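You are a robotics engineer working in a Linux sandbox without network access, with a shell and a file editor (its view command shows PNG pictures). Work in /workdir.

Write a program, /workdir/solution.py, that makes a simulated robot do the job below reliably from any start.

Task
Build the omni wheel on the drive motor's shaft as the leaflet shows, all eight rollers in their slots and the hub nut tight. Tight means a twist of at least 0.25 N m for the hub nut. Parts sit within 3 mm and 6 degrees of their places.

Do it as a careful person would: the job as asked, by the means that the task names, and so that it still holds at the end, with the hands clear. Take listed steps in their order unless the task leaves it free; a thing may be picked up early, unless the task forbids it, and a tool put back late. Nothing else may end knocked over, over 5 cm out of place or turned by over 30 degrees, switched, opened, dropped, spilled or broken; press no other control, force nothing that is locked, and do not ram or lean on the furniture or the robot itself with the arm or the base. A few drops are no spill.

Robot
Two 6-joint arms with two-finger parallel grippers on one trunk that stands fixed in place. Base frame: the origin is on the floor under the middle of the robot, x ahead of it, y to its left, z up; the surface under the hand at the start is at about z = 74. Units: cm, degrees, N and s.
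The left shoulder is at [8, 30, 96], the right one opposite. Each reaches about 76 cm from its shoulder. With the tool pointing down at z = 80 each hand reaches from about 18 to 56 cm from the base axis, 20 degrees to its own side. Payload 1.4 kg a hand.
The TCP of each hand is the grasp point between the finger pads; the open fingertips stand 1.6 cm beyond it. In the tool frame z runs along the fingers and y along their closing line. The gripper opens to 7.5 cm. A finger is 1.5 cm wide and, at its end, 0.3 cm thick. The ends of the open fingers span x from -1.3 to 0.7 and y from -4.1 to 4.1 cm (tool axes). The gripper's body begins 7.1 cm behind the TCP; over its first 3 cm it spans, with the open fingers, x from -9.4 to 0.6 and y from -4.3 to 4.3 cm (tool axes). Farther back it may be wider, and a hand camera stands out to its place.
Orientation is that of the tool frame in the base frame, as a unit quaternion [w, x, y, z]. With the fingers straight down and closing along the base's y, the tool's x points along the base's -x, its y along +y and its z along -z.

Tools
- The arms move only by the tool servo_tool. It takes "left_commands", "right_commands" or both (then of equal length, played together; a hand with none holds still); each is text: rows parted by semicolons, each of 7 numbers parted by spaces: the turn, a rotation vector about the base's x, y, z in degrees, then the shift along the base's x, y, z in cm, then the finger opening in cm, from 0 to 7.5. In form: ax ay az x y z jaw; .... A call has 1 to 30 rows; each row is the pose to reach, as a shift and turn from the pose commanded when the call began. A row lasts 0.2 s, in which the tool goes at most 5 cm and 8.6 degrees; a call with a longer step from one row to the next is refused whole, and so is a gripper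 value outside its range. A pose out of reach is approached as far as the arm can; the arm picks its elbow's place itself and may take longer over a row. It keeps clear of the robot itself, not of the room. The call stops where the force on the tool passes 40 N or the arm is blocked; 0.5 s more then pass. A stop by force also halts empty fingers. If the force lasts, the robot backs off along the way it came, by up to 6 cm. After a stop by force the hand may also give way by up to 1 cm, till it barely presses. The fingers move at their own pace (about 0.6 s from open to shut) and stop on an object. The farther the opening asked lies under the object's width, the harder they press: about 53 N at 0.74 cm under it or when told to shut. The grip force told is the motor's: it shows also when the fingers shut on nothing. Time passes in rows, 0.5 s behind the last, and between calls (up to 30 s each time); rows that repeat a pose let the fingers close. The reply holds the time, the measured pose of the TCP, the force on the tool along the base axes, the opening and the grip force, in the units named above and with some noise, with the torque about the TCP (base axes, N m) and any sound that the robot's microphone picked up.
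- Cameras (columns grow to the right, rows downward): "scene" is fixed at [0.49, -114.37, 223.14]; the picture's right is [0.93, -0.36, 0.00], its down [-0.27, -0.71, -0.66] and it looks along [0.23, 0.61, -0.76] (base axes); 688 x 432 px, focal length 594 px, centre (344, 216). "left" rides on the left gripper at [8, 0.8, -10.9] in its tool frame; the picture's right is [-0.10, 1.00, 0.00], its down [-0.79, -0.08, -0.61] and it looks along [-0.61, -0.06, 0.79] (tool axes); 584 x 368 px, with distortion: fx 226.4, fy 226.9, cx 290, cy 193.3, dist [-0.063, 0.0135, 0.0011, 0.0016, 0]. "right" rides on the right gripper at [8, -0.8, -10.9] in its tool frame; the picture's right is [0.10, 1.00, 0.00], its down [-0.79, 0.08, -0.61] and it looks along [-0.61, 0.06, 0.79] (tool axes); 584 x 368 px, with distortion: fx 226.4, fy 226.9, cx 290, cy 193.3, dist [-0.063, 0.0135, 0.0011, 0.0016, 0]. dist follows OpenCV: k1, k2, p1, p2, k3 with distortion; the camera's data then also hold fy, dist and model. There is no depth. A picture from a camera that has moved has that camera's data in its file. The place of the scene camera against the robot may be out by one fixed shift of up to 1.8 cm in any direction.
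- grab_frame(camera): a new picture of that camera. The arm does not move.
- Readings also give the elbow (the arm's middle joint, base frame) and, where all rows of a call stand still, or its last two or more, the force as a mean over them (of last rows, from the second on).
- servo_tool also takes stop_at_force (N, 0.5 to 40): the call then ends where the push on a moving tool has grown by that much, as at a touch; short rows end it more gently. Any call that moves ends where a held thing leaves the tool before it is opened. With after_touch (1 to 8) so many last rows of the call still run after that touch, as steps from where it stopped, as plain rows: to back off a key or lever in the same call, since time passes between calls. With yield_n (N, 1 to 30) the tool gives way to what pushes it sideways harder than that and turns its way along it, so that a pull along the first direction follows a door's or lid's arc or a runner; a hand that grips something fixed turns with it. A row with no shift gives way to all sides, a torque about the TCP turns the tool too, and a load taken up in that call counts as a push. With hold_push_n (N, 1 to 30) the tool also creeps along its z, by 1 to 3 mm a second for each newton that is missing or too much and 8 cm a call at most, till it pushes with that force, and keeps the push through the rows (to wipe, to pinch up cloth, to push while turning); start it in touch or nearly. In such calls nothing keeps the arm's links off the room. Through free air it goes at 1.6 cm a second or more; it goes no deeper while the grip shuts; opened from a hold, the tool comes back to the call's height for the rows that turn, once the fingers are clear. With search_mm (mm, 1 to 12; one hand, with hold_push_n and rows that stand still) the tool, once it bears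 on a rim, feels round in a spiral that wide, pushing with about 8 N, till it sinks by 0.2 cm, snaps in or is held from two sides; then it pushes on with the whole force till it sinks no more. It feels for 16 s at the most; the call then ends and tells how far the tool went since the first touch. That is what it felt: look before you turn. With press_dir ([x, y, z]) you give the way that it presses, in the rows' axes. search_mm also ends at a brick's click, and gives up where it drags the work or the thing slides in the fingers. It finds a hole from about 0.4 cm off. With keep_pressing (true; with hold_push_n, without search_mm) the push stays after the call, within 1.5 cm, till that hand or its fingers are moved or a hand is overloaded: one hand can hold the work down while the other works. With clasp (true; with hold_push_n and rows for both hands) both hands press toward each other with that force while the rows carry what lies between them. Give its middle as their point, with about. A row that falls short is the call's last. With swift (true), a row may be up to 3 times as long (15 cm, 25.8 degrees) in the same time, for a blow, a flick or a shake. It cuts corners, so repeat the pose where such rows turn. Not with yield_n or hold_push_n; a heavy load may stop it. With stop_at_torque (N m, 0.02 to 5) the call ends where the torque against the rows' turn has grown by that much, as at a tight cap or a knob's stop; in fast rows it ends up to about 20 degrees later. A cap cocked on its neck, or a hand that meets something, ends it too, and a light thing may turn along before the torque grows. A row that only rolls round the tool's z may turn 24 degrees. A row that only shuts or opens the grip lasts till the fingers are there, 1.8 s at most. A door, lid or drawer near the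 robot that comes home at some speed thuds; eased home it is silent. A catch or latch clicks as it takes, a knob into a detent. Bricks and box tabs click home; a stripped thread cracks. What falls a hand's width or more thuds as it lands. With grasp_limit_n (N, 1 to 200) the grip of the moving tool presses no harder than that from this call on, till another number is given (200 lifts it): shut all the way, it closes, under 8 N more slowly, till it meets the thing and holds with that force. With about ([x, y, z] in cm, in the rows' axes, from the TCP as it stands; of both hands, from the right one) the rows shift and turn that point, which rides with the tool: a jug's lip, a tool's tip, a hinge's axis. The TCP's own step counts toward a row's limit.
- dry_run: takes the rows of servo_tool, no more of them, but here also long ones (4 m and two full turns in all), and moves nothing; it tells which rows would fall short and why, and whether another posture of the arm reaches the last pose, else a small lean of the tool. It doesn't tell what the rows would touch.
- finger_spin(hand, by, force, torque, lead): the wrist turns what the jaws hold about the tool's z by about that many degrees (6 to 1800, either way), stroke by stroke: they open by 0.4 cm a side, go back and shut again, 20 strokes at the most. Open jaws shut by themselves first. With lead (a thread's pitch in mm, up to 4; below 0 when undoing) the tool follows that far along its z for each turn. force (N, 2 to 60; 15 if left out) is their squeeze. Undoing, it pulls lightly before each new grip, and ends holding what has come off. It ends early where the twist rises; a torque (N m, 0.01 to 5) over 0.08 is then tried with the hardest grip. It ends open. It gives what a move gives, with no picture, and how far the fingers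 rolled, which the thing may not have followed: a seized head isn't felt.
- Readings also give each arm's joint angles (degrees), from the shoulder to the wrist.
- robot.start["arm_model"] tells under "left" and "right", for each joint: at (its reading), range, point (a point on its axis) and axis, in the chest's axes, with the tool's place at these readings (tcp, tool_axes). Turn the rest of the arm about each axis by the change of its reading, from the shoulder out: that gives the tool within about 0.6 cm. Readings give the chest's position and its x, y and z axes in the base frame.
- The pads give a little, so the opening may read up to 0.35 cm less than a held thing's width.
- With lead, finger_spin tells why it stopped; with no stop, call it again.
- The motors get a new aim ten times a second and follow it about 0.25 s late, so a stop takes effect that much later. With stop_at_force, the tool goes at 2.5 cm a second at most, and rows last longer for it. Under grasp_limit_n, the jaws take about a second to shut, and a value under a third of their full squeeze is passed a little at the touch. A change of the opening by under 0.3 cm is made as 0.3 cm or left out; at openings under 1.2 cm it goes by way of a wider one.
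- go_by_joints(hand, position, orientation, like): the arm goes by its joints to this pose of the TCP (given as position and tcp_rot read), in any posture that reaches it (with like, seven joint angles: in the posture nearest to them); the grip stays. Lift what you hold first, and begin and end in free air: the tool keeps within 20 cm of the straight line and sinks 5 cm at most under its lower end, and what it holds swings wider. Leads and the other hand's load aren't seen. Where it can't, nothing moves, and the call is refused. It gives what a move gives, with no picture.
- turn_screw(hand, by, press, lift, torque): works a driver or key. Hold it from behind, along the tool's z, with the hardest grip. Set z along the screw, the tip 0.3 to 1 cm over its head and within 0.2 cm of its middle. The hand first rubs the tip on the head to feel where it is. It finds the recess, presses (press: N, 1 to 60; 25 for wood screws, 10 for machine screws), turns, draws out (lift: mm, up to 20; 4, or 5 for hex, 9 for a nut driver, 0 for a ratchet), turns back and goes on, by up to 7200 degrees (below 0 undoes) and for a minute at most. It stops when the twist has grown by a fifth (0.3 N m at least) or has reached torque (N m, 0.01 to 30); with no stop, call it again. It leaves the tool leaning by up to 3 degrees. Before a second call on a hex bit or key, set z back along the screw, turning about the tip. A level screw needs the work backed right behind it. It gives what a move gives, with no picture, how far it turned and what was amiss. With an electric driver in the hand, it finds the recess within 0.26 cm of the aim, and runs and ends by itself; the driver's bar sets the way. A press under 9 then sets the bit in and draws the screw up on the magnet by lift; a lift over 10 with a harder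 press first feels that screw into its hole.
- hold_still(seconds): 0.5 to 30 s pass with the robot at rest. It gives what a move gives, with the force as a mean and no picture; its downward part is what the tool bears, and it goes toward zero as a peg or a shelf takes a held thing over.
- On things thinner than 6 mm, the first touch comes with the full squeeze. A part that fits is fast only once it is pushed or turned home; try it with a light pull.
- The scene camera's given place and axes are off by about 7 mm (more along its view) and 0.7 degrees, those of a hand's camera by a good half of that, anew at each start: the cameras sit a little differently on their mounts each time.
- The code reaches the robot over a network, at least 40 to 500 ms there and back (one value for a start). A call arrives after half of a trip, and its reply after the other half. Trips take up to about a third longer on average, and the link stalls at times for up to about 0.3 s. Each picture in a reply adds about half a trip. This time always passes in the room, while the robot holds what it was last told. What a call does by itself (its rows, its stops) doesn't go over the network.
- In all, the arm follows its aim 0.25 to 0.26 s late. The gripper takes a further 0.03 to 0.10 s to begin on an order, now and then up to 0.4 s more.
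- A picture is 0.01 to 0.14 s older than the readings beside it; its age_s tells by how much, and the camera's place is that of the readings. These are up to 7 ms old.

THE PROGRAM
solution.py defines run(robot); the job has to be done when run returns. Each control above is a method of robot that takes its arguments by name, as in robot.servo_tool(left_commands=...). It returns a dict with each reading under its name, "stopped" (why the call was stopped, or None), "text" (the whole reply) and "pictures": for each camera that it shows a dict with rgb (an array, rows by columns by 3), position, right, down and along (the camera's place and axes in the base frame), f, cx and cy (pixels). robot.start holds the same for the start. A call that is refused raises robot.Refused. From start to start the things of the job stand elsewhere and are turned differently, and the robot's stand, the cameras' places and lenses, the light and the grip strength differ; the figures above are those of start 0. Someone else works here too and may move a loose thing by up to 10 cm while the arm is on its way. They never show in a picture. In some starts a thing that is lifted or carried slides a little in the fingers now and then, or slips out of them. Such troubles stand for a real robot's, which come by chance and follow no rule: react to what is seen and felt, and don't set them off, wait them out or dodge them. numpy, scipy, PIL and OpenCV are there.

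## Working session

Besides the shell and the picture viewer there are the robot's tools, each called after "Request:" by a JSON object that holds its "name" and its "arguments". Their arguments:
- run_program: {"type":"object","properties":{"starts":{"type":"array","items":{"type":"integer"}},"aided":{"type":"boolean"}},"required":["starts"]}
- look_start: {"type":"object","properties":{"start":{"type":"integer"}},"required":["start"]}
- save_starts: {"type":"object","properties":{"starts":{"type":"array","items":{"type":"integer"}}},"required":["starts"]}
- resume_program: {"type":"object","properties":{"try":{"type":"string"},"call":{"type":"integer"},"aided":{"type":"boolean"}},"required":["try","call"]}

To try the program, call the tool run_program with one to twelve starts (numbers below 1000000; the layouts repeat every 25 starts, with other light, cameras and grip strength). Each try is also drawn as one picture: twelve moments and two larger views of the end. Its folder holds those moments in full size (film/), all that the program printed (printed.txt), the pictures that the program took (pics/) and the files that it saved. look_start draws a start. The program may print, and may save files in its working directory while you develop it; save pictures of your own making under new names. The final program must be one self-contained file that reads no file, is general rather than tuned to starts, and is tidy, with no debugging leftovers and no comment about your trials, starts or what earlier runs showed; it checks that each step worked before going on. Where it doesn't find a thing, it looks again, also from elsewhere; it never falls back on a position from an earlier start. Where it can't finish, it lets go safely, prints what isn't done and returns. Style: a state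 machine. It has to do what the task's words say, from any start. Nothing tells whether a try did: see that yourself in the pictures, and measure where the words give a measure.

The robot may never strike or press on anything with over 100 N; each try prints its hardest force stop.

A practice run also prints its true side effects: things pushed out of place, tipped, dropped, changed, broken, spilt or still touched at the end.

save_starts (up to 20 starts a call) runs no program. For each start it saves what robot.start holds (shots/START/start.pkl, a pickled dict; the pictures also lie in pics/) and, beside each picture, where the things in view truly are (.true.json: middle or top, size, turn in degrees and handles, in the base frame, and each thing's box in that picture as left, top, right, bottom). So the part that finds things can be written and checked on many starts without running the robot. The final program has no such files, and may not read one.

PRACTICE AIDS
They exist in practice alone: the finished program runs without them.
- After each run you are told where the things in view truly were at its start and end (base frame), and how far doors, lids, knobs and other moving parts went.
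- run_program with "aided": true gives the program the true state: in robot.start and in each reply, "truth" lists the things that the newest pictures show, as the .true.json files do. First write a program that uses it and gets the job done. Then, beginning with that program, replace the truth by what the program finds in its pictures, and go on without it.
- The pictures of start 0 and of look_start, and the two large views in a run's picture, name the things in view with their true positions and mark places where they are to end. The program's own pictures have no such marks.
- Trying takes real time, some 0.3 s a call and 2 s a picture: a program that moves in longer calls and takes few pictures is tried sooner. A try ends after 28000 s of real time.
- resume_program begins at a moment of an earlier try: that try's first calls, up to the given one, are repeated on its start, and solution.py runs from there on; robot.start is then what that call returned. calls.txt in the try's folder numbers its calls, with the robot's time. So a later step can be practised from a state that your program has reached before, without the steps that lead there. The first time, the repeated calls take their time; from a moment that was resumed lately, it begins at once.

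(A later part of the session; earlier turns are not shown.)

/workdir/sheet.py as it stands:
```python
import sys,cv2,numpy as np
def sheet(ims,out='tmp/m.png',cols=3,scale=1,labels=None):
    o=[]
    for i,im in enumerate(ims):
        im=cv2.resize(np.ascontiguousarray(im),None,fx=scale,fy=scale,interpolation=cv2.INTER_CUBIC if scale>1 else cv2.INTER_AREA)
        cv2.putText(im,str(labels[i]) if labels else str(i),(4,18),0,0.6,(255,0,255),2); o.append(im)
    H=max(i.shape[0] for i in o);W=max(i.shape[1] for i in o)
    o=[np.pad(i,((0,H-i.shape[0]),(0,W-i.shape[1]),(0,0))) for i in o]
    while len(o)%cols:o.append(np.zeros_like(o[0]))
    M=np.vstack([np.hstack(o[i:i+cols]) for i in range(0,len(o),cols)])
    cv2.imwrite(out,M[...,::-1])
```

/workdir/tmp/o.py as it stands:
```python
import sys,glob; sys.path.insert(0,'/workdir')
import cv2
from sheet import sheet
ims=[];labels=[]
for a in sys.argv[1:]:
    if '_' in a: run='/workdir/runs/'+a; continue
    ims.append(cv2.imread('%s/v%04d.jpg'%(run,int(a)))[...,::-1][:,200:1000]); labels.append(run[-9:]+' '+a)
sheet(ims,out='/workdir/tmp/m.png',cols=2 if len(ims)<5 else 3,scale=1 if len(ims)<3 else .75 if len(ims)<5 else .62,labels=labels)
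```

```bash
cd /workdir && awk '/SEARCH @331/{p=1} p' runs/045_start118/dev.txt | head -32 | cut -c1-150; echo -----; awk '/SEAT @139/{p=1} /RELEASE/{if(p)exit} p' runs/045_start120/dev.txt | grep "fit .*slotted" | cut -c1-130; python tmp/o.py runs/045_start120 143 147 161 192
```

```text
SEARCH @331 t=593
   sweep 332 f[0.2, -0.7, -1.3] w6.61 tw0.00
   fit 333 cover q0.92 n153 e117 b-0.13 [-0.11 0.46 -1.15 7.74 -2.31 -0.19] x2
   sweep 334 f[1.5, 0.0, 0.6] w6.61 tw0.01
   fit 335 cover q0.90 n278 e200 b-0.14 [-0.70 1.71 -0.23 -1.40 -0.48 -1.19] x2
   fit 335 cover q0.91 n278 e202 b-0.12 [-0.10 0.34 0.02 0.01 0.00 -0.02] x2
   fit 335 cover q0.74 n284 e133 b-0.13 [-87.91 -156.66 5.85 0.04 0.01 0.77] x2
CHOOSE @335 t=598
** SETBACK 335 no hand can get at the cover
RECOVER @335 t=598
   relax 336 f[2.4, 0.6, 0.6] w6.61 tw0.00
   glide 337 f[1.4, -0.2, -1.1] w6.61 tw0.02
CHOOSE @337 t=602
SEARCH @337 t=602
   sweep 338 f[1.1, 0.5, -0.6] w6.61 tw0.00
   fit 339 cover q0.90 n182 e131 b-0.15 [0.81 -2.19 0.17 1.41 0.46 1.22] x2
   sweep 340 f[-0.8, -0.7, 0.5] w6.61 tw0.04
   fit 341 cover q0.88 n291 e207 b0.01 [0.01 0.77 0.08 -0.23 -0.00 -0.05] 
   fit 341 cover q0.89 n291 e209 b0.03 [-0.02 0.20 -0.03 -0.00 0.00 0.00] x2
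   fit 341 cover q0.75 n295 e148 b0.01 [-20.62 -178.66 0.68 0.01 -0.01 0.78] x2
CHOOSE @341 t=608
 job right cover [66.03 -14.89 73.77] -> cover cost 3.8 lean 35 roll 0
FETCH @341 t=608
   sweep 342 f[0.5, -0.8, 0.9] w6.61 tw-0.02
   fit 343 cover q0.93 n320 e257 b0.07 [0.02 -0.09 -0.26 -0.15 -0.22 -0.03] 
   glide 344 f[0.5, 0.0, 0.9] w6.61 tw-0.02
   fit 345 cover q0.90 n327 e271 b0.18 [-0.09 0.01 -0.16 -0.03 -0.01 0.02] 
   trim 345 f[0.5, 0.0, 0.9] w6.61 tw-0.02
   glide 346 f[-0.3, 1.1, -0.3] w6.61 tw0.00
   trim 347 f[0.0, 0.1, 0.0] w6.61 tw0.02
   shut 348 f[-0.8, -0.8, 2.5] w5.07 tw-0.01
   glide 349 f[0.3, -0.7, -1.9] w5.07 tw0.01
-----
   fit 141 slotted half q0.55 n301 e161 b0.12 [-0.19 -0.23 -0.35 0.06 -0.19 0.03] x5
   fit 143 slotted half q0.56 n305 e166 b0.14 [0.11 0.06 -0.00 -0.04 0.02 0.02] 
   fit 147 slotted half q0.39 n280 e128 b0.08 [-1.02 1.21 -0.13 -0.07 0.13 0.12] x5
   fit 149 slotted half q0.42 n282 e126 b0.25 [-1.24 1.23 -0.33 -0.07 0.00 0.12] x5
   fit 151 slotted half q0.38 n270 e139 b0.07 [-1.04 1.23 -0.46 -0.03 0.03 0.01] x5
   fit 153 slotted half q0.43 n280 e127 b0.02 [-0.96 1.13 -0.14 -0.09 0.07 0.11] x5
   fit 157 slotted half q0.57 n304 e179 b0.30 [0.27 -0.05 -0.27 -0.07 0.09 0.07] 
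   fit 161 slotted half q0.44 n272 e148 b0.21 [-1.02 0.93 0.85 0.02 -0.07 -0.11] x5
   fit 163 slotted half q0.45 n283 e127 b0.06 [-1.31 1.22 0.52 -0.03 -0.03 -0.01] x5
   fit 165 slotted half q0.37 n267 e129 b0.05 [-1.19 1.36 -0.15 0.02 -0.01 -0.08] x5
   fit 167 slotted half q0.39 n273 e127 b0.03 [-1.19 1.24 0.10 -0.02 -0.01 0.03] x5
   fit 171 slotted half q0.54 n303 e149 b0.14 [-0.26 0.02 0.16 0.07 -0.07 -0.08] x5
   fit 175 slotted half q0.39 n274 e128 b0.03 [-0.94 1.26 0.01 -0.06 0.08 0.11] x5
   fit 177 slotted half q0.36 n282 e129 b0.13 [-1.26 1.38 -0.16 -0.14 0.09 0.04] x5
   fit 179 slotted half q0.45 n278 e149 b0.24 [-0.97 0.76 -1.61 0.05 -0.01 -0.03] x5
   fit 181 slotted half q0.36 n266 e130 b0.09 [-0.80 1.18 0.92 -0.22 0.11 0.08] x5
   fit 185 slotted half q0.50 n306 e173 b0.21 [-0.07 0.40 1.27 -0.03 0.08 0.10] x5
   fit 188 slotted half q0.53 n305 e172 b0.27 [-0.01 -0.02 -0.09 -0.02 0.02 -0.01] x5
   fit 192 slotted half q0.48 n275 e155 b0.23 [-0.36 0.26 0.16 -0.01 -0.08 -0.13] x5[ WARN:0@0.011] global loadsave.cpp:275 findDecoder imread_('/workdir/runs/runs/045_start120/v0143.jpg'): can't open/read file: check file path/integrity
Traceback (most recent call last):
  File "/workdir/tmp/o.py", line 7, in <module>
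    ims.append(cv2.imread('%s/v%04d.jpg'%(run,int(a)))[...,::-1][:,200:1000]); labels.append(run[-9:]+' '+a)
               ~~~~~~~~~~~~~~~~~~~~~~~~~~~~~~~~~~~~~~~^^^^^^^^^^
TypeError: 'NoneType' object is not subscriptable
```

View /workdir/tmp/m.png

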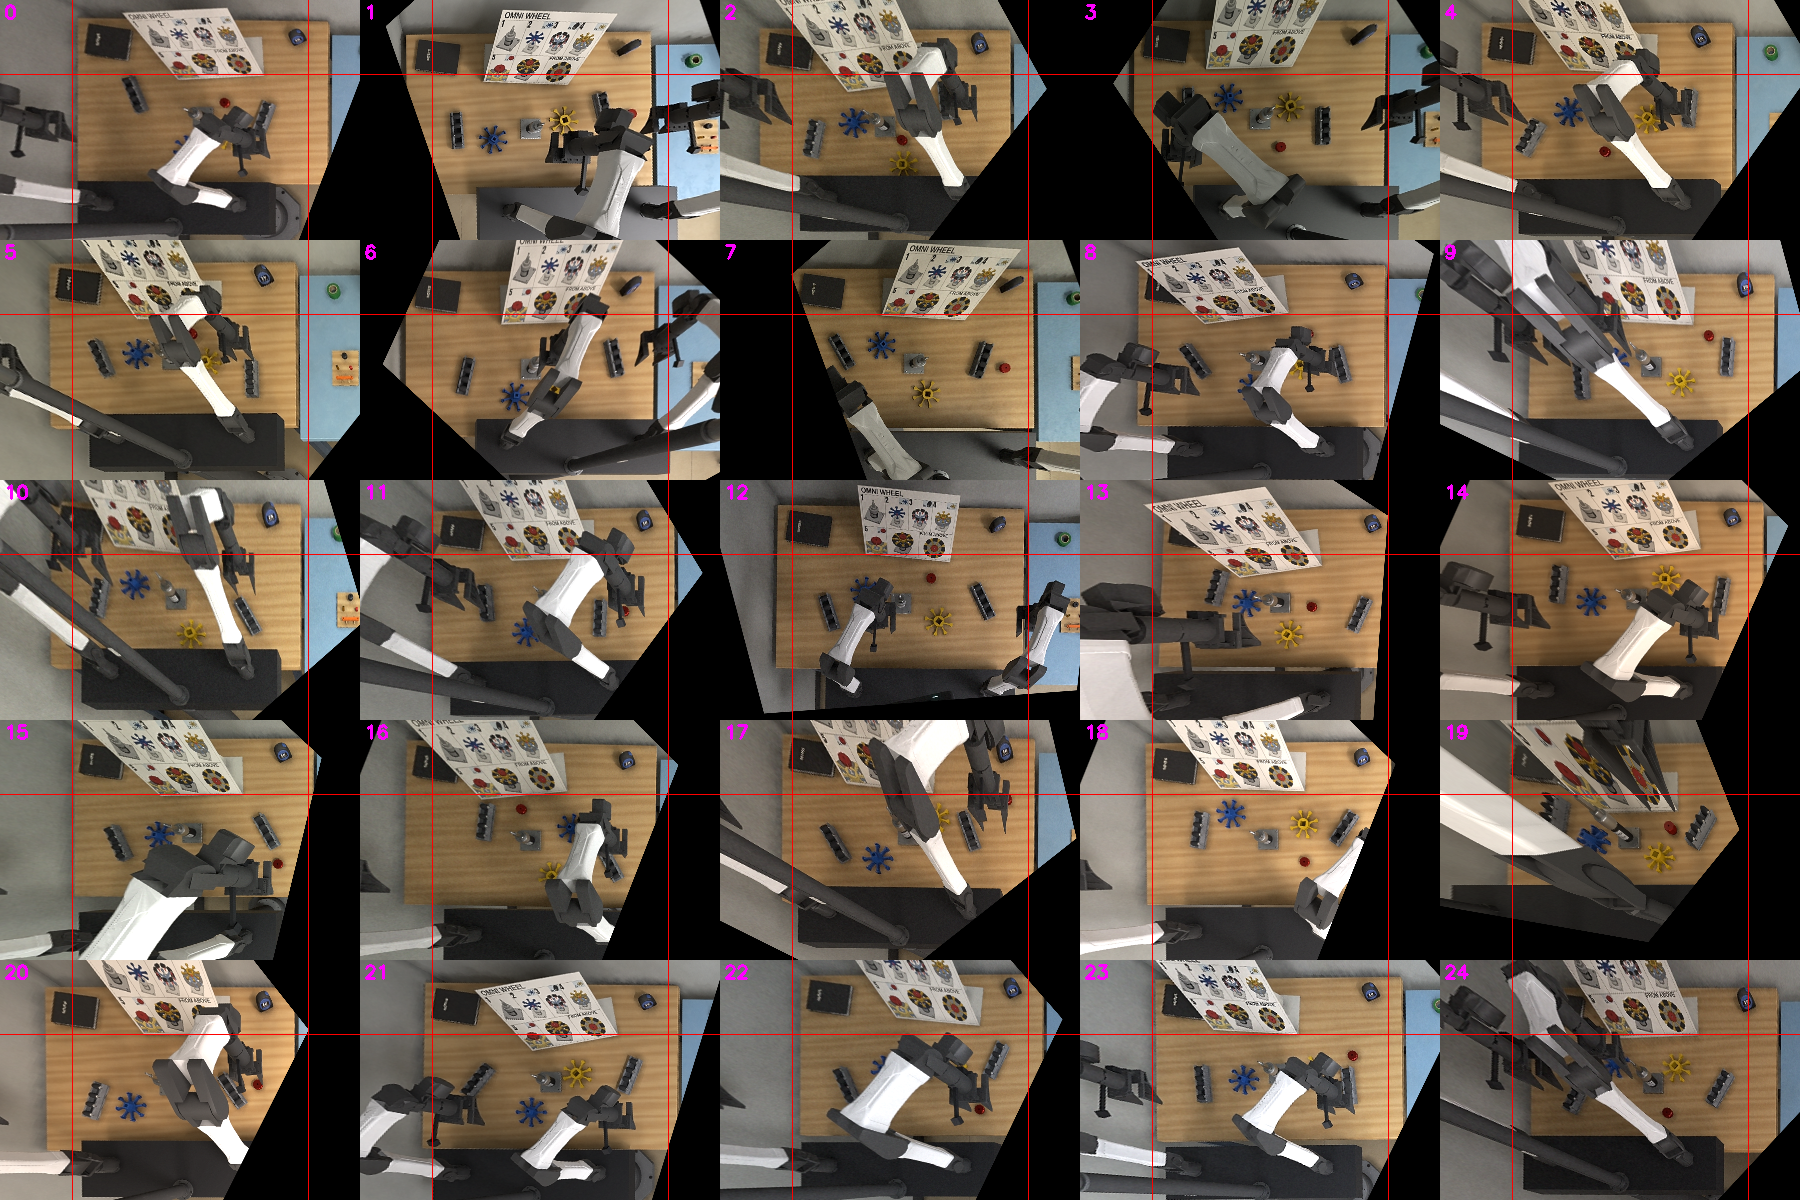

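```bash
cd /workdir && ls && cat dev_solution.py && wc -l src/*.py && cat src/g_task.py
```

```text
__pycache__
build.sh
dbg.py
dev.py
dev_solution.py
kin.py
old
omni.py
pics
runs
sheet.py
shots
solution.py
src
start0
tmp
v0000.jpg
vis.py
import sys
sys.path.insert(0,'/workdir')
import dev
def run(robot): dev.run(robot)
  109 src/a_head.py
  187 src/b_shapes.py
  247 src/c_view.py
  258 src/d_arm.py
  248 src/e_bench.py
  262 src/f_plan.py
  510 src/g_task.py
 1821 total


# ---------------------------------------------------------------- the job

PARK = (35, 25, 100, 0)                                                            # bearing, reach, height, lean
SURVEY = [(15, 26, 100, 0), (-35, 26, 100, 0), (-25, 38, 98, 5), (8, 38, 98, 5)]
MORE_STATIONS = [(25, 34, 98, 10), (-5, 48, 96, 25), (-32, 50, 96, 30), (-55, 34, 98, 10)]
MOTOR_VIEWS = [(26, -50, 25, -30), (22, -20, 45, 0), (26, 10, 20, 0), (22, 40, 40, 20), (26, 60, 25, 30)]
WHEEL_VIEWS = [(18, 0, 20, 0), (18, 45, 35, 0), (18, -45, 35, 0)]                  # distance, side, slant, roll
MOST_SETBACKS = 20
THREAD_PITCH = 0.125
TIGHT = 0.7         # N m as read, which leaves room for the wrist's friction over the 0.25 N m asked


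class Builder:
    """The state machine. Each state is a method that returns the next state.

    survey, then for each part: choose > fetch > carry > seat > release; then reach_nut > stroke > firm_up.
    inspect comes before the cover and at the end. A setback leads to recover, and from there through
    put_down or search back to choose. A part that has fallen upside down goes through fetch > tip_over.
    """

    def __init__(self, robot):
        self.robot, self.bench = robot, Bench()
        self.arms = [Arm(robot, 'left'), Arm(robot, 'right')]
        self.arm, self.job = self.arms[0], None      # the arm at work, and its job
        self.setbacks, self.failures = 0, Counter()
        self.inspected = self.tight = False
        self.stroke_poses, self.turned = None, 0.0

    def run(self, state=None):
        state = state or self.survey
        while state and self.setbacks < MOST_SETBACKS + 6:
            try:
                state = state()
            except (Setback, self.robot.Refused, np.linalg.LinAlgError) as trouble:
                print('Setback:', trouble)
                self.setbacks += 1
                state = self.recover
        undone = ['the %s is not in place' % seat for seat in SEATS if seat not in self.bench.mounted]
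        undone += [] if self.tight else ['the nut is not tight']
        print('Not done: ' + '; '.join(undone) if undone else 'The wheel is built and its nut is tight.')

    # ---- moving about and looking

    def park(self, arm):
        goal = station(arm, *PARK)
        if np.abs(arm.q - goal).max() > 6:
            arm.sweep(route(arm, goal, self.bench.obstacles()), rest=0)

    def travel(self, arm, goal):
        """Takes an arm to the goal joints, after the other arm has made way."""
        if arm is not self.arm:
            self.park(self.arm)
        self.arm = arm
        arm.sweep(route(arm, goal, self.bench.obstacles()))

    def look(self):
        view = self.arm.snap()
        if self.arm.held:
            self.bench.see_held(view)
        return view

    def views_of(self, target, angles, arms=None):
        """Pictures of a place from the given angles, by the nearer arm first."""
        for arm in arms or sorted(self.arms, key=lambda arm: norm(target - arm.base) - 10 * (arm is self.arm)):
            for distance, side, slant, roll in angles:
                goal = viewpoint(arm, target, self.bench.obstacles(), distance, side + self.variation(), slant, roll)
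                if goal is not None:
                    self.travel(arm, goal)
                    yield arm.snap()

    def views_from(self, arm, stations):
        for k, (bearing, *rest) in enumerate(stations):
            arm.jaw = 7.5 - 1.5 * (k % 2)       # the fingers, at two openings, tell where the camera sits
            goal = station(arm, bearing + self.variation(), *rest)
            if clearance(arm.true_pose(goal)[None], arm.jaw, self.bench.obstacles(), 1)[0] > 0:
                self.travel(arm, goal)
                yield arm.snap()

    def variation(self):
        """Degrees by which the viewpoints change after each setback."""
        return 12 * np.sin(2.4 * self.setbacks)

    # ---- states: finding things

    def survey(self):
        """Looks over the bench with both hands, which also calibrates the arms."""
        def sight(views, shapes, sigma=spread(5, 2)):
            return [fit for view in views for shape in shapes for fit in sightings(view, new_group(shape), [], sigma)]

        views, large = [], (MOTOR, HALF, COVER, CRADLE)
        for arm in self.arms:
            arm.sweep([raised(arm, arm.q, 98.0), station(arm, *PARK)], rest=0)
        for arm in self.arms:
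            own = list(self.views_from(arm, SURVEY + MORE_STATIONS * (self.setbacks > 0)))
            arm.calibrate_camera(own)
            views += own
        fits = sight(views, large)
        self.bench.map_out(self.arms, views, fits)
        close = list(self.views_of(self.bench.motor.place + 3 * UP, MOTOR_VIEWS, self.arms[::-1]))
        fits, views = fits + sight(close, large), views + close
        self.bench.map_out(self.arms, views, fits)
        self.bench.map_out(self.arms, views, fits + sight(views, [NUT], spread([1, 1, 8], 0.3)))
        return self.choose

    def search(self):
        """Looks for a missing thing: first where it was last, then round the motor and over the whole bench."""
        bench, group = self.bench, self.bench.missing[0]
        rounds = [self.views_of(np.r_[group[0].place[:2], TABLE], [(32, 0, 25, 0), (26, 45, 35, 0)]),
                  *(self.views_from(arm, SURVEY + MORE_STATIONS) for arm in self.arms),
                  self.views_of(bench.motor.place + 3 * UP, MOTOR_VIEWS)]
        for view in (view for views in rounds for view in views):
            for fit in bench.spot(view, group)[:2]:
                fit.adopt(group)
                if self.confirm(group):
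                    bench.add(bench.missing.pop(0))
                    return self.choose
        raise Setback('the %s is not to be seen' % group[0].shape.name)

    def confirm(self, group):
        """Takes a closer look at what seems to be a missing thing; tells whether it is."""
        first = group[0]
        if first.shape is ROLLER:
            first.pose = unrolled(first.pose)
        for view in islice(self.views_of(first.place, [(21, 0, 30, 0), (21, 40, 35, 0)]), 2):
            if self.bench.see_loose(view, group):
                if first.shape in OVERTURNED:
                    self.bench.see_side(view, first)
                return True
        return False

    def inspect(self):
        """Looks at the wheel from several sides till every mounted part has been seen in its seat."""
        bench = self.bench
        doubtful = {seat: [] for seat in bench.mounted}
        for view in self.views_of(bench.seat_pose('cover')[:3, 3], WHEEL_VIEWS):
            bench.see_wheel(view)
            for seat in list(doubtful):
                doubtful[seat].append(bench.see_alone(view, bench.mounted[seat]))
                if self.is_seated(seat, doubtful[seat][-1]):
                    del doubtful[seat]
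            if not doubtful:
                break
        for seat, fits in doubtful.items():
            if any(fit.seen > 12 for fit in fits):
                return self.take_back(seat, max(fits, key=lambda fit: fit.evidence))
        self.inspected = True
        return self.choose

    def is_seated(self, seat, fit):
        offset = self.bench.offset(seat, fit.pose)
        home = offset[2] < 0.3 if seat == 'nut' and self.tight else HANDLING[fit.shape].is_home(offset)
        return fit.quality > GOOD_FIT and fit.seen > 8 and home

    def take_back(self, seat, fit):
        """Gives up a mounted part that is not in its seat, so that it is mounted anew."""
        bench = self.bench
        if 'nut' in bench.mounted and (seat != 'nut' or self.turned > 0):
            print('The %s does not sit right, and the nut is already on.' % seat)
            self.setbacks = MOST_SETBACKS
            del bench.mounted[seat]
            return self.finish
        if fit.quality > GOOD_FIT:
            fit.adopt(fit.group)
            bench.add([bench.mounted.pop(seat)])
        else:
            bench.lose(fit.group)
        raise Setback('the %s is not in its seat' % seat)

    # ---- states: mounting a part

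    def choose(self):
        bench, self.job = self.bench, None
        seats = bench.next_seats()
        if self.setbacks >= MOST_SETBACKS:
            return self.finish
        if bench.missing:
            return self.search
        if not self.inspected and (seats == ['cover'] or self.tight):
            return self.inspect
        if not seats:
            return self.finish if self.tight else self.reach_nut
        self.job = plan_job(bench, self.arms, self.arm, self.failures)
        if not np.isfinite(self.job.cost):
            part = self.job.part
            bench.lose(bench.group(part))
            raise Setback('no hand can get at the %s' % part.shape.name)
        self.setbacks += self.job.seat is None
        return self.fetch

    def fetch(self):
        """Closes in on the part, looking again at each step, and lifts it."""
        job = self.job
        arm, part, planned = job.arm, job.part, job.part.pose
        arm.jaw = job.handling.opening
        self.travel(arm, raised(arm, arm.joints(backed_off(job.grasp, 2.5)), job.grasp[2, 3] + 5))
        self.see_part(planned)
        arm.glide(backed_off(job.grasp, 2.5))
        self.see_part(planned)
        arm.trim(np.zeros(3), backed_off(job.grasp, 2.5)[:3, 3], 0.3, 0.8)
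        arm.glide(job.grasp)
        arm.trim(np.zeros(3), job.grasp[:3, 3], 0.12, 0.1)
        arm.shut()
        if abs(arm.width - job.handling.width) > 0.4:
            if not part.cradle:
                self.bench.lose([part])
            raise Setback('the fingers missed the %s' % part.shape.name)
        grip = inv(job.grip)
        grip[[0, 2], 3] = (inv(arm.pose) @ part.pose)[[0, 2], 3]
        arm.hold(part, grip)
        self.lift()
        self.look()
        return self.carry if job.seat else self.tip_over if job.overturned else self.put_down

    def see_part(self, planned):
        """Corrects where the part to be fetched lies, which must be near where it was planned for."""
        bench, part = self.bench, self.job.part
        view, group = self.look(), bench.group(part)
        if part.place[2] > TABLE + 5:
            bench.see_wheel(view)
        if not bench.see_loose(view, group):
            bench.lose(group)
            raise Setback('the %s is not where it was' % group[0].shape.name)
        if part.cradle:
            fit = bench.see_alone(view, part)
            if fit.seen > 12 and (fit.quality < GOOD_FIT or norm(fit.pose[:3, 3] - part.place) > 0.3):
                part.cradle = None
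                bench.lose([part])
                raise Setback('the roller is not in its cradle')
        moved = gap(part.pose, planned)
        if norm(moved[3:]) > 1.2 or (norm(moved[:3]) > 8 and part.shape is not NUT):
            raise Setback('the %s has moved' % group[0].shape.name)

    def lift(self):
        """Takes the tool straight up from what it works at, with a held part clear of the shaft."""
        part, rise = self.arm.held, 2.5
        if part and norm(part.place[:2] - self.bench.motor.place[:2]) < 1.5:
            rise = max(rise, TABLE + STUD_TOP + 0.7 - part.place[2])
        self.arm.glide(self.arm.true_pose(raised(self.arm, self.arm.q, self.arm.pose[2, 3] + rise)))

    def over_seat(self, height, slant=0.0, aside=0.0, twist=0.0):
        """The tool pose that holds the part at a height over its seat, slanted down its slope and set aside."""
        job = self.job
        step = np.r_[np.cross(UP, job.slope) * slant + UP * twist, job.slope * aside + UP * height]
        return nudge(self.bench.seat_pose(job.seat) @ job.turn_to, step) @ inv(job.part.grip)

    def poised(self):
        """The tool pose from which the part is set down."""
        way = self.job.handling
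        return self.arm.swung_up(self.over_seat(way.entry, way.slant, way.aside), 0.65)

    def height(self):
        """How far the part is above its seat."""
        return self.bench.offset(self.job.seat, self.job.part.pose)[2]

    def carry(self):
        """Brings the part over its seat, in the way that suits how it lies in the fingers."""
        job, bench = self.job, self.bench
        arm, way = job.arm, job.handling
        (cost,), (job.turn_to,) = way.rate_seating(arm, [job.part], job.seat, inv(job.part.grip)[None], bench)
        if not np.isfinite(cost):
            raise Setback('the %s cannot be seated as it is held' % job.part.shape.name)
        above = self.over_seat(way.hover)
        self.travel(arm, raised(arm, arm.joints(above), above[2, 3] + 1))
        if not bench.see_wheel(self.look()):
            raise Setback('the wheel is not to be seen')
        return self.seat

    def align(self, target):
        """Brings the tool by sight to the pose that target gives after each look; tells whether the way was free."""
        arm, part = self.arm, self.job.part
        arm.glide(target())
        for _ in range(3):
            self.bench.see_wheel(self.look())
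            tool = target()
            miss = gap(tool @ part.grip, part.pose)
            if miss[5] < -1.2:
                return False
            if norm(miss[3:5]) < 0.15 and abs(miss[5]) < 0.3 and norm(miss[:3]) < 1.5:
                break
            if norm(miss[3:]) > 0.4 or norm(miss[:3]) > 1.2:
                arm.glide(tool)
            arm.trim(part.grip[:3, 3], (tool @ part.grip)[:3, 3], 0.1, 0.2)
        return True

    def pick_slope(self, attempt):
        """Takes in turn the two slopes that start nearest the middle of the seat and within reach."""
        job = self.job
        slopes, costs = job.handling.slopes @ self.bench.seat_pose(job.seat)[:3, :3].T, []
        for job.slope in slopes:
            tool = self.poised()
            off_centre = norm(self.bench.offset(job.seat, tool @ job.part.grip)[:2])
            costs.append(off_centre + max(4 - job.arm.room(job.arm.joints(tool)), 0))
        best = [k for k in np.argsort(costs)[:2] if costs[k] < min(costs) + 1.5]
        job.slope = slopes[best[attempt % len(best)]]

    def seat(self):
        """Tries to put the part into its seat; later attempts scatter round the first."""
        job = self.job
        arm, way = job.arm, job.handling
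        for attempt in range(6):
            scatter = shift(*rot(2, 137.0 * attempt)[:3, 0] * 0.15 * (attempt > 1))
            if job.part.shape is HALF and self.height() > way.hover - 1.2:      # it has yet to pass the stud
                self.align(lambda: scatter @ self.over_seat(way.hover))
            self.pick_slope(attempt)
            if self.align(lambda: scatter @ self.poised()) and self.enter() and self.press_home():
                return self.release
            arm.relax()
            arm.glide(shift(0, 0, max(way.entry + 0.65 - self.height(), 0.6)) @ arm.pose)
        self.inspected = False
        raise Setback('the %s does not go into its seat' % job.part.shape.name)

    def enter(self):
        """Sets the part down slanted and drags it till it catches; tells whether it then sank."""
        job = self.job
        arm, way, middle = job.arm, job.handling, job.part.grip[:3, 3]
        drag = -np.sign(way.aside) * way.drag * job.slope
        arm.dip(middle, self.bench.seat_pose(job.seat)[2, 3] + way.entry - 0.1, 1.0)
        arm.bear(middle, [(self.over_seat(way.entry - 0.1, way.slant), drag - way.weight * UP),
                          (self.over_seat(way.entry - way.sink, way.slant), 0.3 * drag - 0.6 * way.push * UP),
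                          (self.over_seat(way.entry - way.sink, way.slant / 2), 0.3 * drag - 0.6 * way.push * UP)])
        return self.height() < way.entry - 0.7 * way.sink

    def press_home(self):
        """Levels the part and presses it down, working it to and fro; tells whether it was seen at home."""
        job = self.job
        way, sideways = job.handling, np.zeros(3)
        for k, twist in enumerate((0, 2, -2, 0)):
            job.arm.bear(job.part.grip[:3, 3], [(self.over_seat(way.rest, twist=twist), sideways - way.push * UP)])
            seen = self.bench.see_wheel(self.look())
            offset = self.bench.offset(job.seat, job.part.pose)
            if seen and way.is_home(offset - 0.06 * k * UP):      # the last of the way it drops by itself
                return True
            if offset[2] > way.entry - 0.2 or norm(offset[:2]) > 0.8:
                break
            sideways = -unit(offset * [1, 1, 0]) * (1.2 + k) * (norm(offset[:2]) > 0.15)
        return False

    def release(self):
        """Lets the part go and looks whether it stays in its seat."""
        job, bench = self.job, self.bench
        job.arm.let_go(job.handling.release)
        job.part.pose = shift(0, 0, job.handling.rest) @ bench.seat_pose(job.seat)
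        bench.loose.remove(job.part)
        bench.mounted[job.seat] = job.part
        self.back_off()
        view = self.look()
        bench.see_wheel(view)
        return self.choose if self.is_seated(job.seat, bench.see_alone(view, job.part)) else self.inspect

    def back_off(self):
        """Draws the open fingers off a part."""
        tool = backed_off(self.arm.pose, 2.5)
        if self.arm.room(self.arm.joints(tool)) > 0:
            self.arm.glide(tool)
        else:
            self.lift()

    # ---- states: tightening the nut

    def reach_nut(self):
        arm, self.stroke_poses = plan_stroke(self.arms, self.bench.seat_pose('nut'))
        arm.jaw = HANDLING[NUT].opening
        self.travel(arm, arm.joints(shift(0, 0, 2.7) @ self.at_nut()[0]))
        self.see_nut()
        return self.stroke

    def at_nut(self):
        """The tool poses of a stroke, at the nut's present height."""
        height = self.bench.offset('nut', self.bench.mounted['nut'].pose)[2]
        return self.bench.seat_pose('nut') @ shift(0, 0, max(height, 0)) @ self.stroke_poses

    def see_nut(self):
        view = self.look()
        if not self.bench.see_wheel(view):
            raise Setback('the wheel is not to be seen')
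        fit = self.bench.see_alone(view, self.bench.mounted['nut'])
        if fit.quality > GOOD_FIT:
            fit.adopt(fit.group)

    def grip_nut(self, force):
        arm, tool = self.arm, self.at_nut()[0]
        if norm(gap(tool, arm.pose)[3:]) > 0.5:
            arm.glide(tool)
        arm.trim(np.zeros(3), tool[:3, 3], 0.15, 0.15)
        arm.shut(force)
        if abs(arm.width - HANDLING[NUT].width) > 0.4:
            self.inspected = False
            raise Setback('the fingers missed the nut')

    def turn_back(self):
        """Opens the fingers and takes them back round the nut to the start of a stroke."""
        arm = self.arm
        arm.let_go(HANDLING[NUT].opening)
        joints = arm.joints(self.at_nut())
        arm.sweep(list(joints[:norm(joints - arm.q).argmin() + 1][::-1]), rest=2)
        self.see_nut()

    def stroke(self):
        """Runs the nut down by one stroke, with a light grip, till it bears."""
        arm, nut = self.arm, self.bench.mounted['nut']
        if self.turned > 3 * 360 * HANDLING[NUT].rest / THREAD_PITCH:
            print('The nut does not draw down.')
            self.back_off()
            return self.finish
        self.grip_nut(12)
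        joints, push = arm.joints(self.at_nut()), arm.give(np.zeros(3), -UP)
        free = arm.play([b + arm.lead(a, b) + push for a, b in zip(joints, joints[1:])], 2, stop_at_torque=0.25)
        turn = 6.4 * norm(joints - arm.q).argmin()
        nut.pose = nut.pose @ rot(2, -turn) @ shift(0, 0, -THREAD_PITCH * turn / 360)
        self.turned += turn + 10
        self.turn_back()
        return self.stroke if free else self.firm_up

    def firm_up(self):
        """Turns the nut on in small steps, with the full grip, till the twist is reached."""
        arm = self.arm
        self.grip_nut(200)
        joints = arm.joints(self.at_nut()[:10])
        for goal in [q for a, b in zip(joints, joints[1:]) for q in ((a + b) / 2, b)]:
            arm.play([goal + arm.lead(arm.q, goal)], 2)
            if arm.twist > TIGHT:
                self.tight, self.inspected = True, False
                arm.let_go(HANDLING[NUT].opening)
                self.back_off()
                return self.choose
        self.turn_back()
        return self.stroke

    # ---- states: getting out of trouble

    def recover(self):
        """Takes the hand out of where a step failed."""
        arm, part = self.arm, self.arm.held
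        if self.job:
            self.failures[arm.name, self.job.seat] += not arm.slipped
        if arm.slipped:
            self.bench.lose([part])
        if arm.jaw == 0 and (arm.slipped or not part):
            arm.let_go(min(arm.width + 0.8, 7.5))
        else:
            arm.relax()
        self.lift()
        for each in self.arms:
            each.settle()
        if arm.held:
            return self.put_down if self.setbacks < MOST_SETBACKS + 3 else self.abandon
        if self.bench.motor is None:
            return self.survey if self.setbacks < 3 else self.finish
        return self.choose

    def bring_over(self, poses):
        """Carries the held part over the first pose that the arm can give it; returns the tool pose for that."""
        arm, part, way = self.arm, self.arm.held, self.job.handling
        obstacles = self.bench.obstacles() + [Thing(BERTH, self.bench.motor.pose)]
        for pose in poses:
            (cost,), (turn,) = way.rate(arm, pose, inv(part.grip)[None], obstacles, way.opening, 2.5)
            if cost < 5:
                tool = pose @ turn @ inv(part.grip)
                self.travel(arm, arm.joints(shift(0, 0, 2.5) @ tool))
                return tool
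        raise Setback('there is no place to put the %s' % part.shape.name)

    def put_down(self):
        """Lays the held part on a free spot of the table, to be taken anew."""
        arm, part, bench = self.arm, self.arm.held, self.bench
        self.look()
        lying = shift(0, 0, part.shape.high[2]) @ OVER if self.job.overturned else np.eye(4)
        options = product((0, 0.6, 1.5), bench.free_spots(part.shape.radius), (0.0, 60.0, 120.0))
        tool = self.bring_over(shift(*spot, part.table_height + drop) @ rot(2, turn) @ lying
                               for drop, spot, turn in options)
        arm.bear(part.grip[:3, 3], [(shift(0, 0, -0.5) @ tool, -UP)])
        arm.let_go(self.job.handling.opening)
        part.pose = level(part.pose, part.table_height) @ lying
        self.back_off()
        if not bench.see_loose(self.look(), [part]):
            bench.lose([part])
        return self.choose

    def tip_over(self):
        """Stands an overturned part on its rim, well past upright, and lets it tip onto its right side."""
        arm, part, bench = self.arm, self.arm.held, self.bench
        rim, spots = part.shape.high[0], bench.free_spots(part.shape.radius + 2)
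        options = product((0.5, 2.0, 3.5), (50.0, 58.0, 66.0), spots[::1 + len(spots) // 30], np.arange(0.0, 360, 30))
        arm.glide(self.bring_over(shift(*spot, TABLE + drop) @ rot(2, turn) @ rot(1, slant) @ shift(-rim)
                                  for drop, slant, spot, turn in options))
        arm.let_go(self.job.handling.release)
        part.pose = level(part.pose, part.table_height)
        bench.lose([part])
        self.lift()
        return self.choose

    def abandon(self):
        """Lowers a part for which there is no place till it touches, and lets it go."""
        arm = self.arm
        with suppress(Setback):
            arm.play([arm.joints(shift(0, 0, TABLE - arm.pose[2, 3]) @ arm.pose)], stop_at_force=10)
        arm.let_go(self.job.handling.release)
        self.lift()
        return self.finish

    def finish(self):
        """Takes the hands clear."""
        for arm in sorted(self.arms, key=lambda arm: arm is not self.arm):
            self.park(arm)


def run(robot):
    Builder(robot).run()
```

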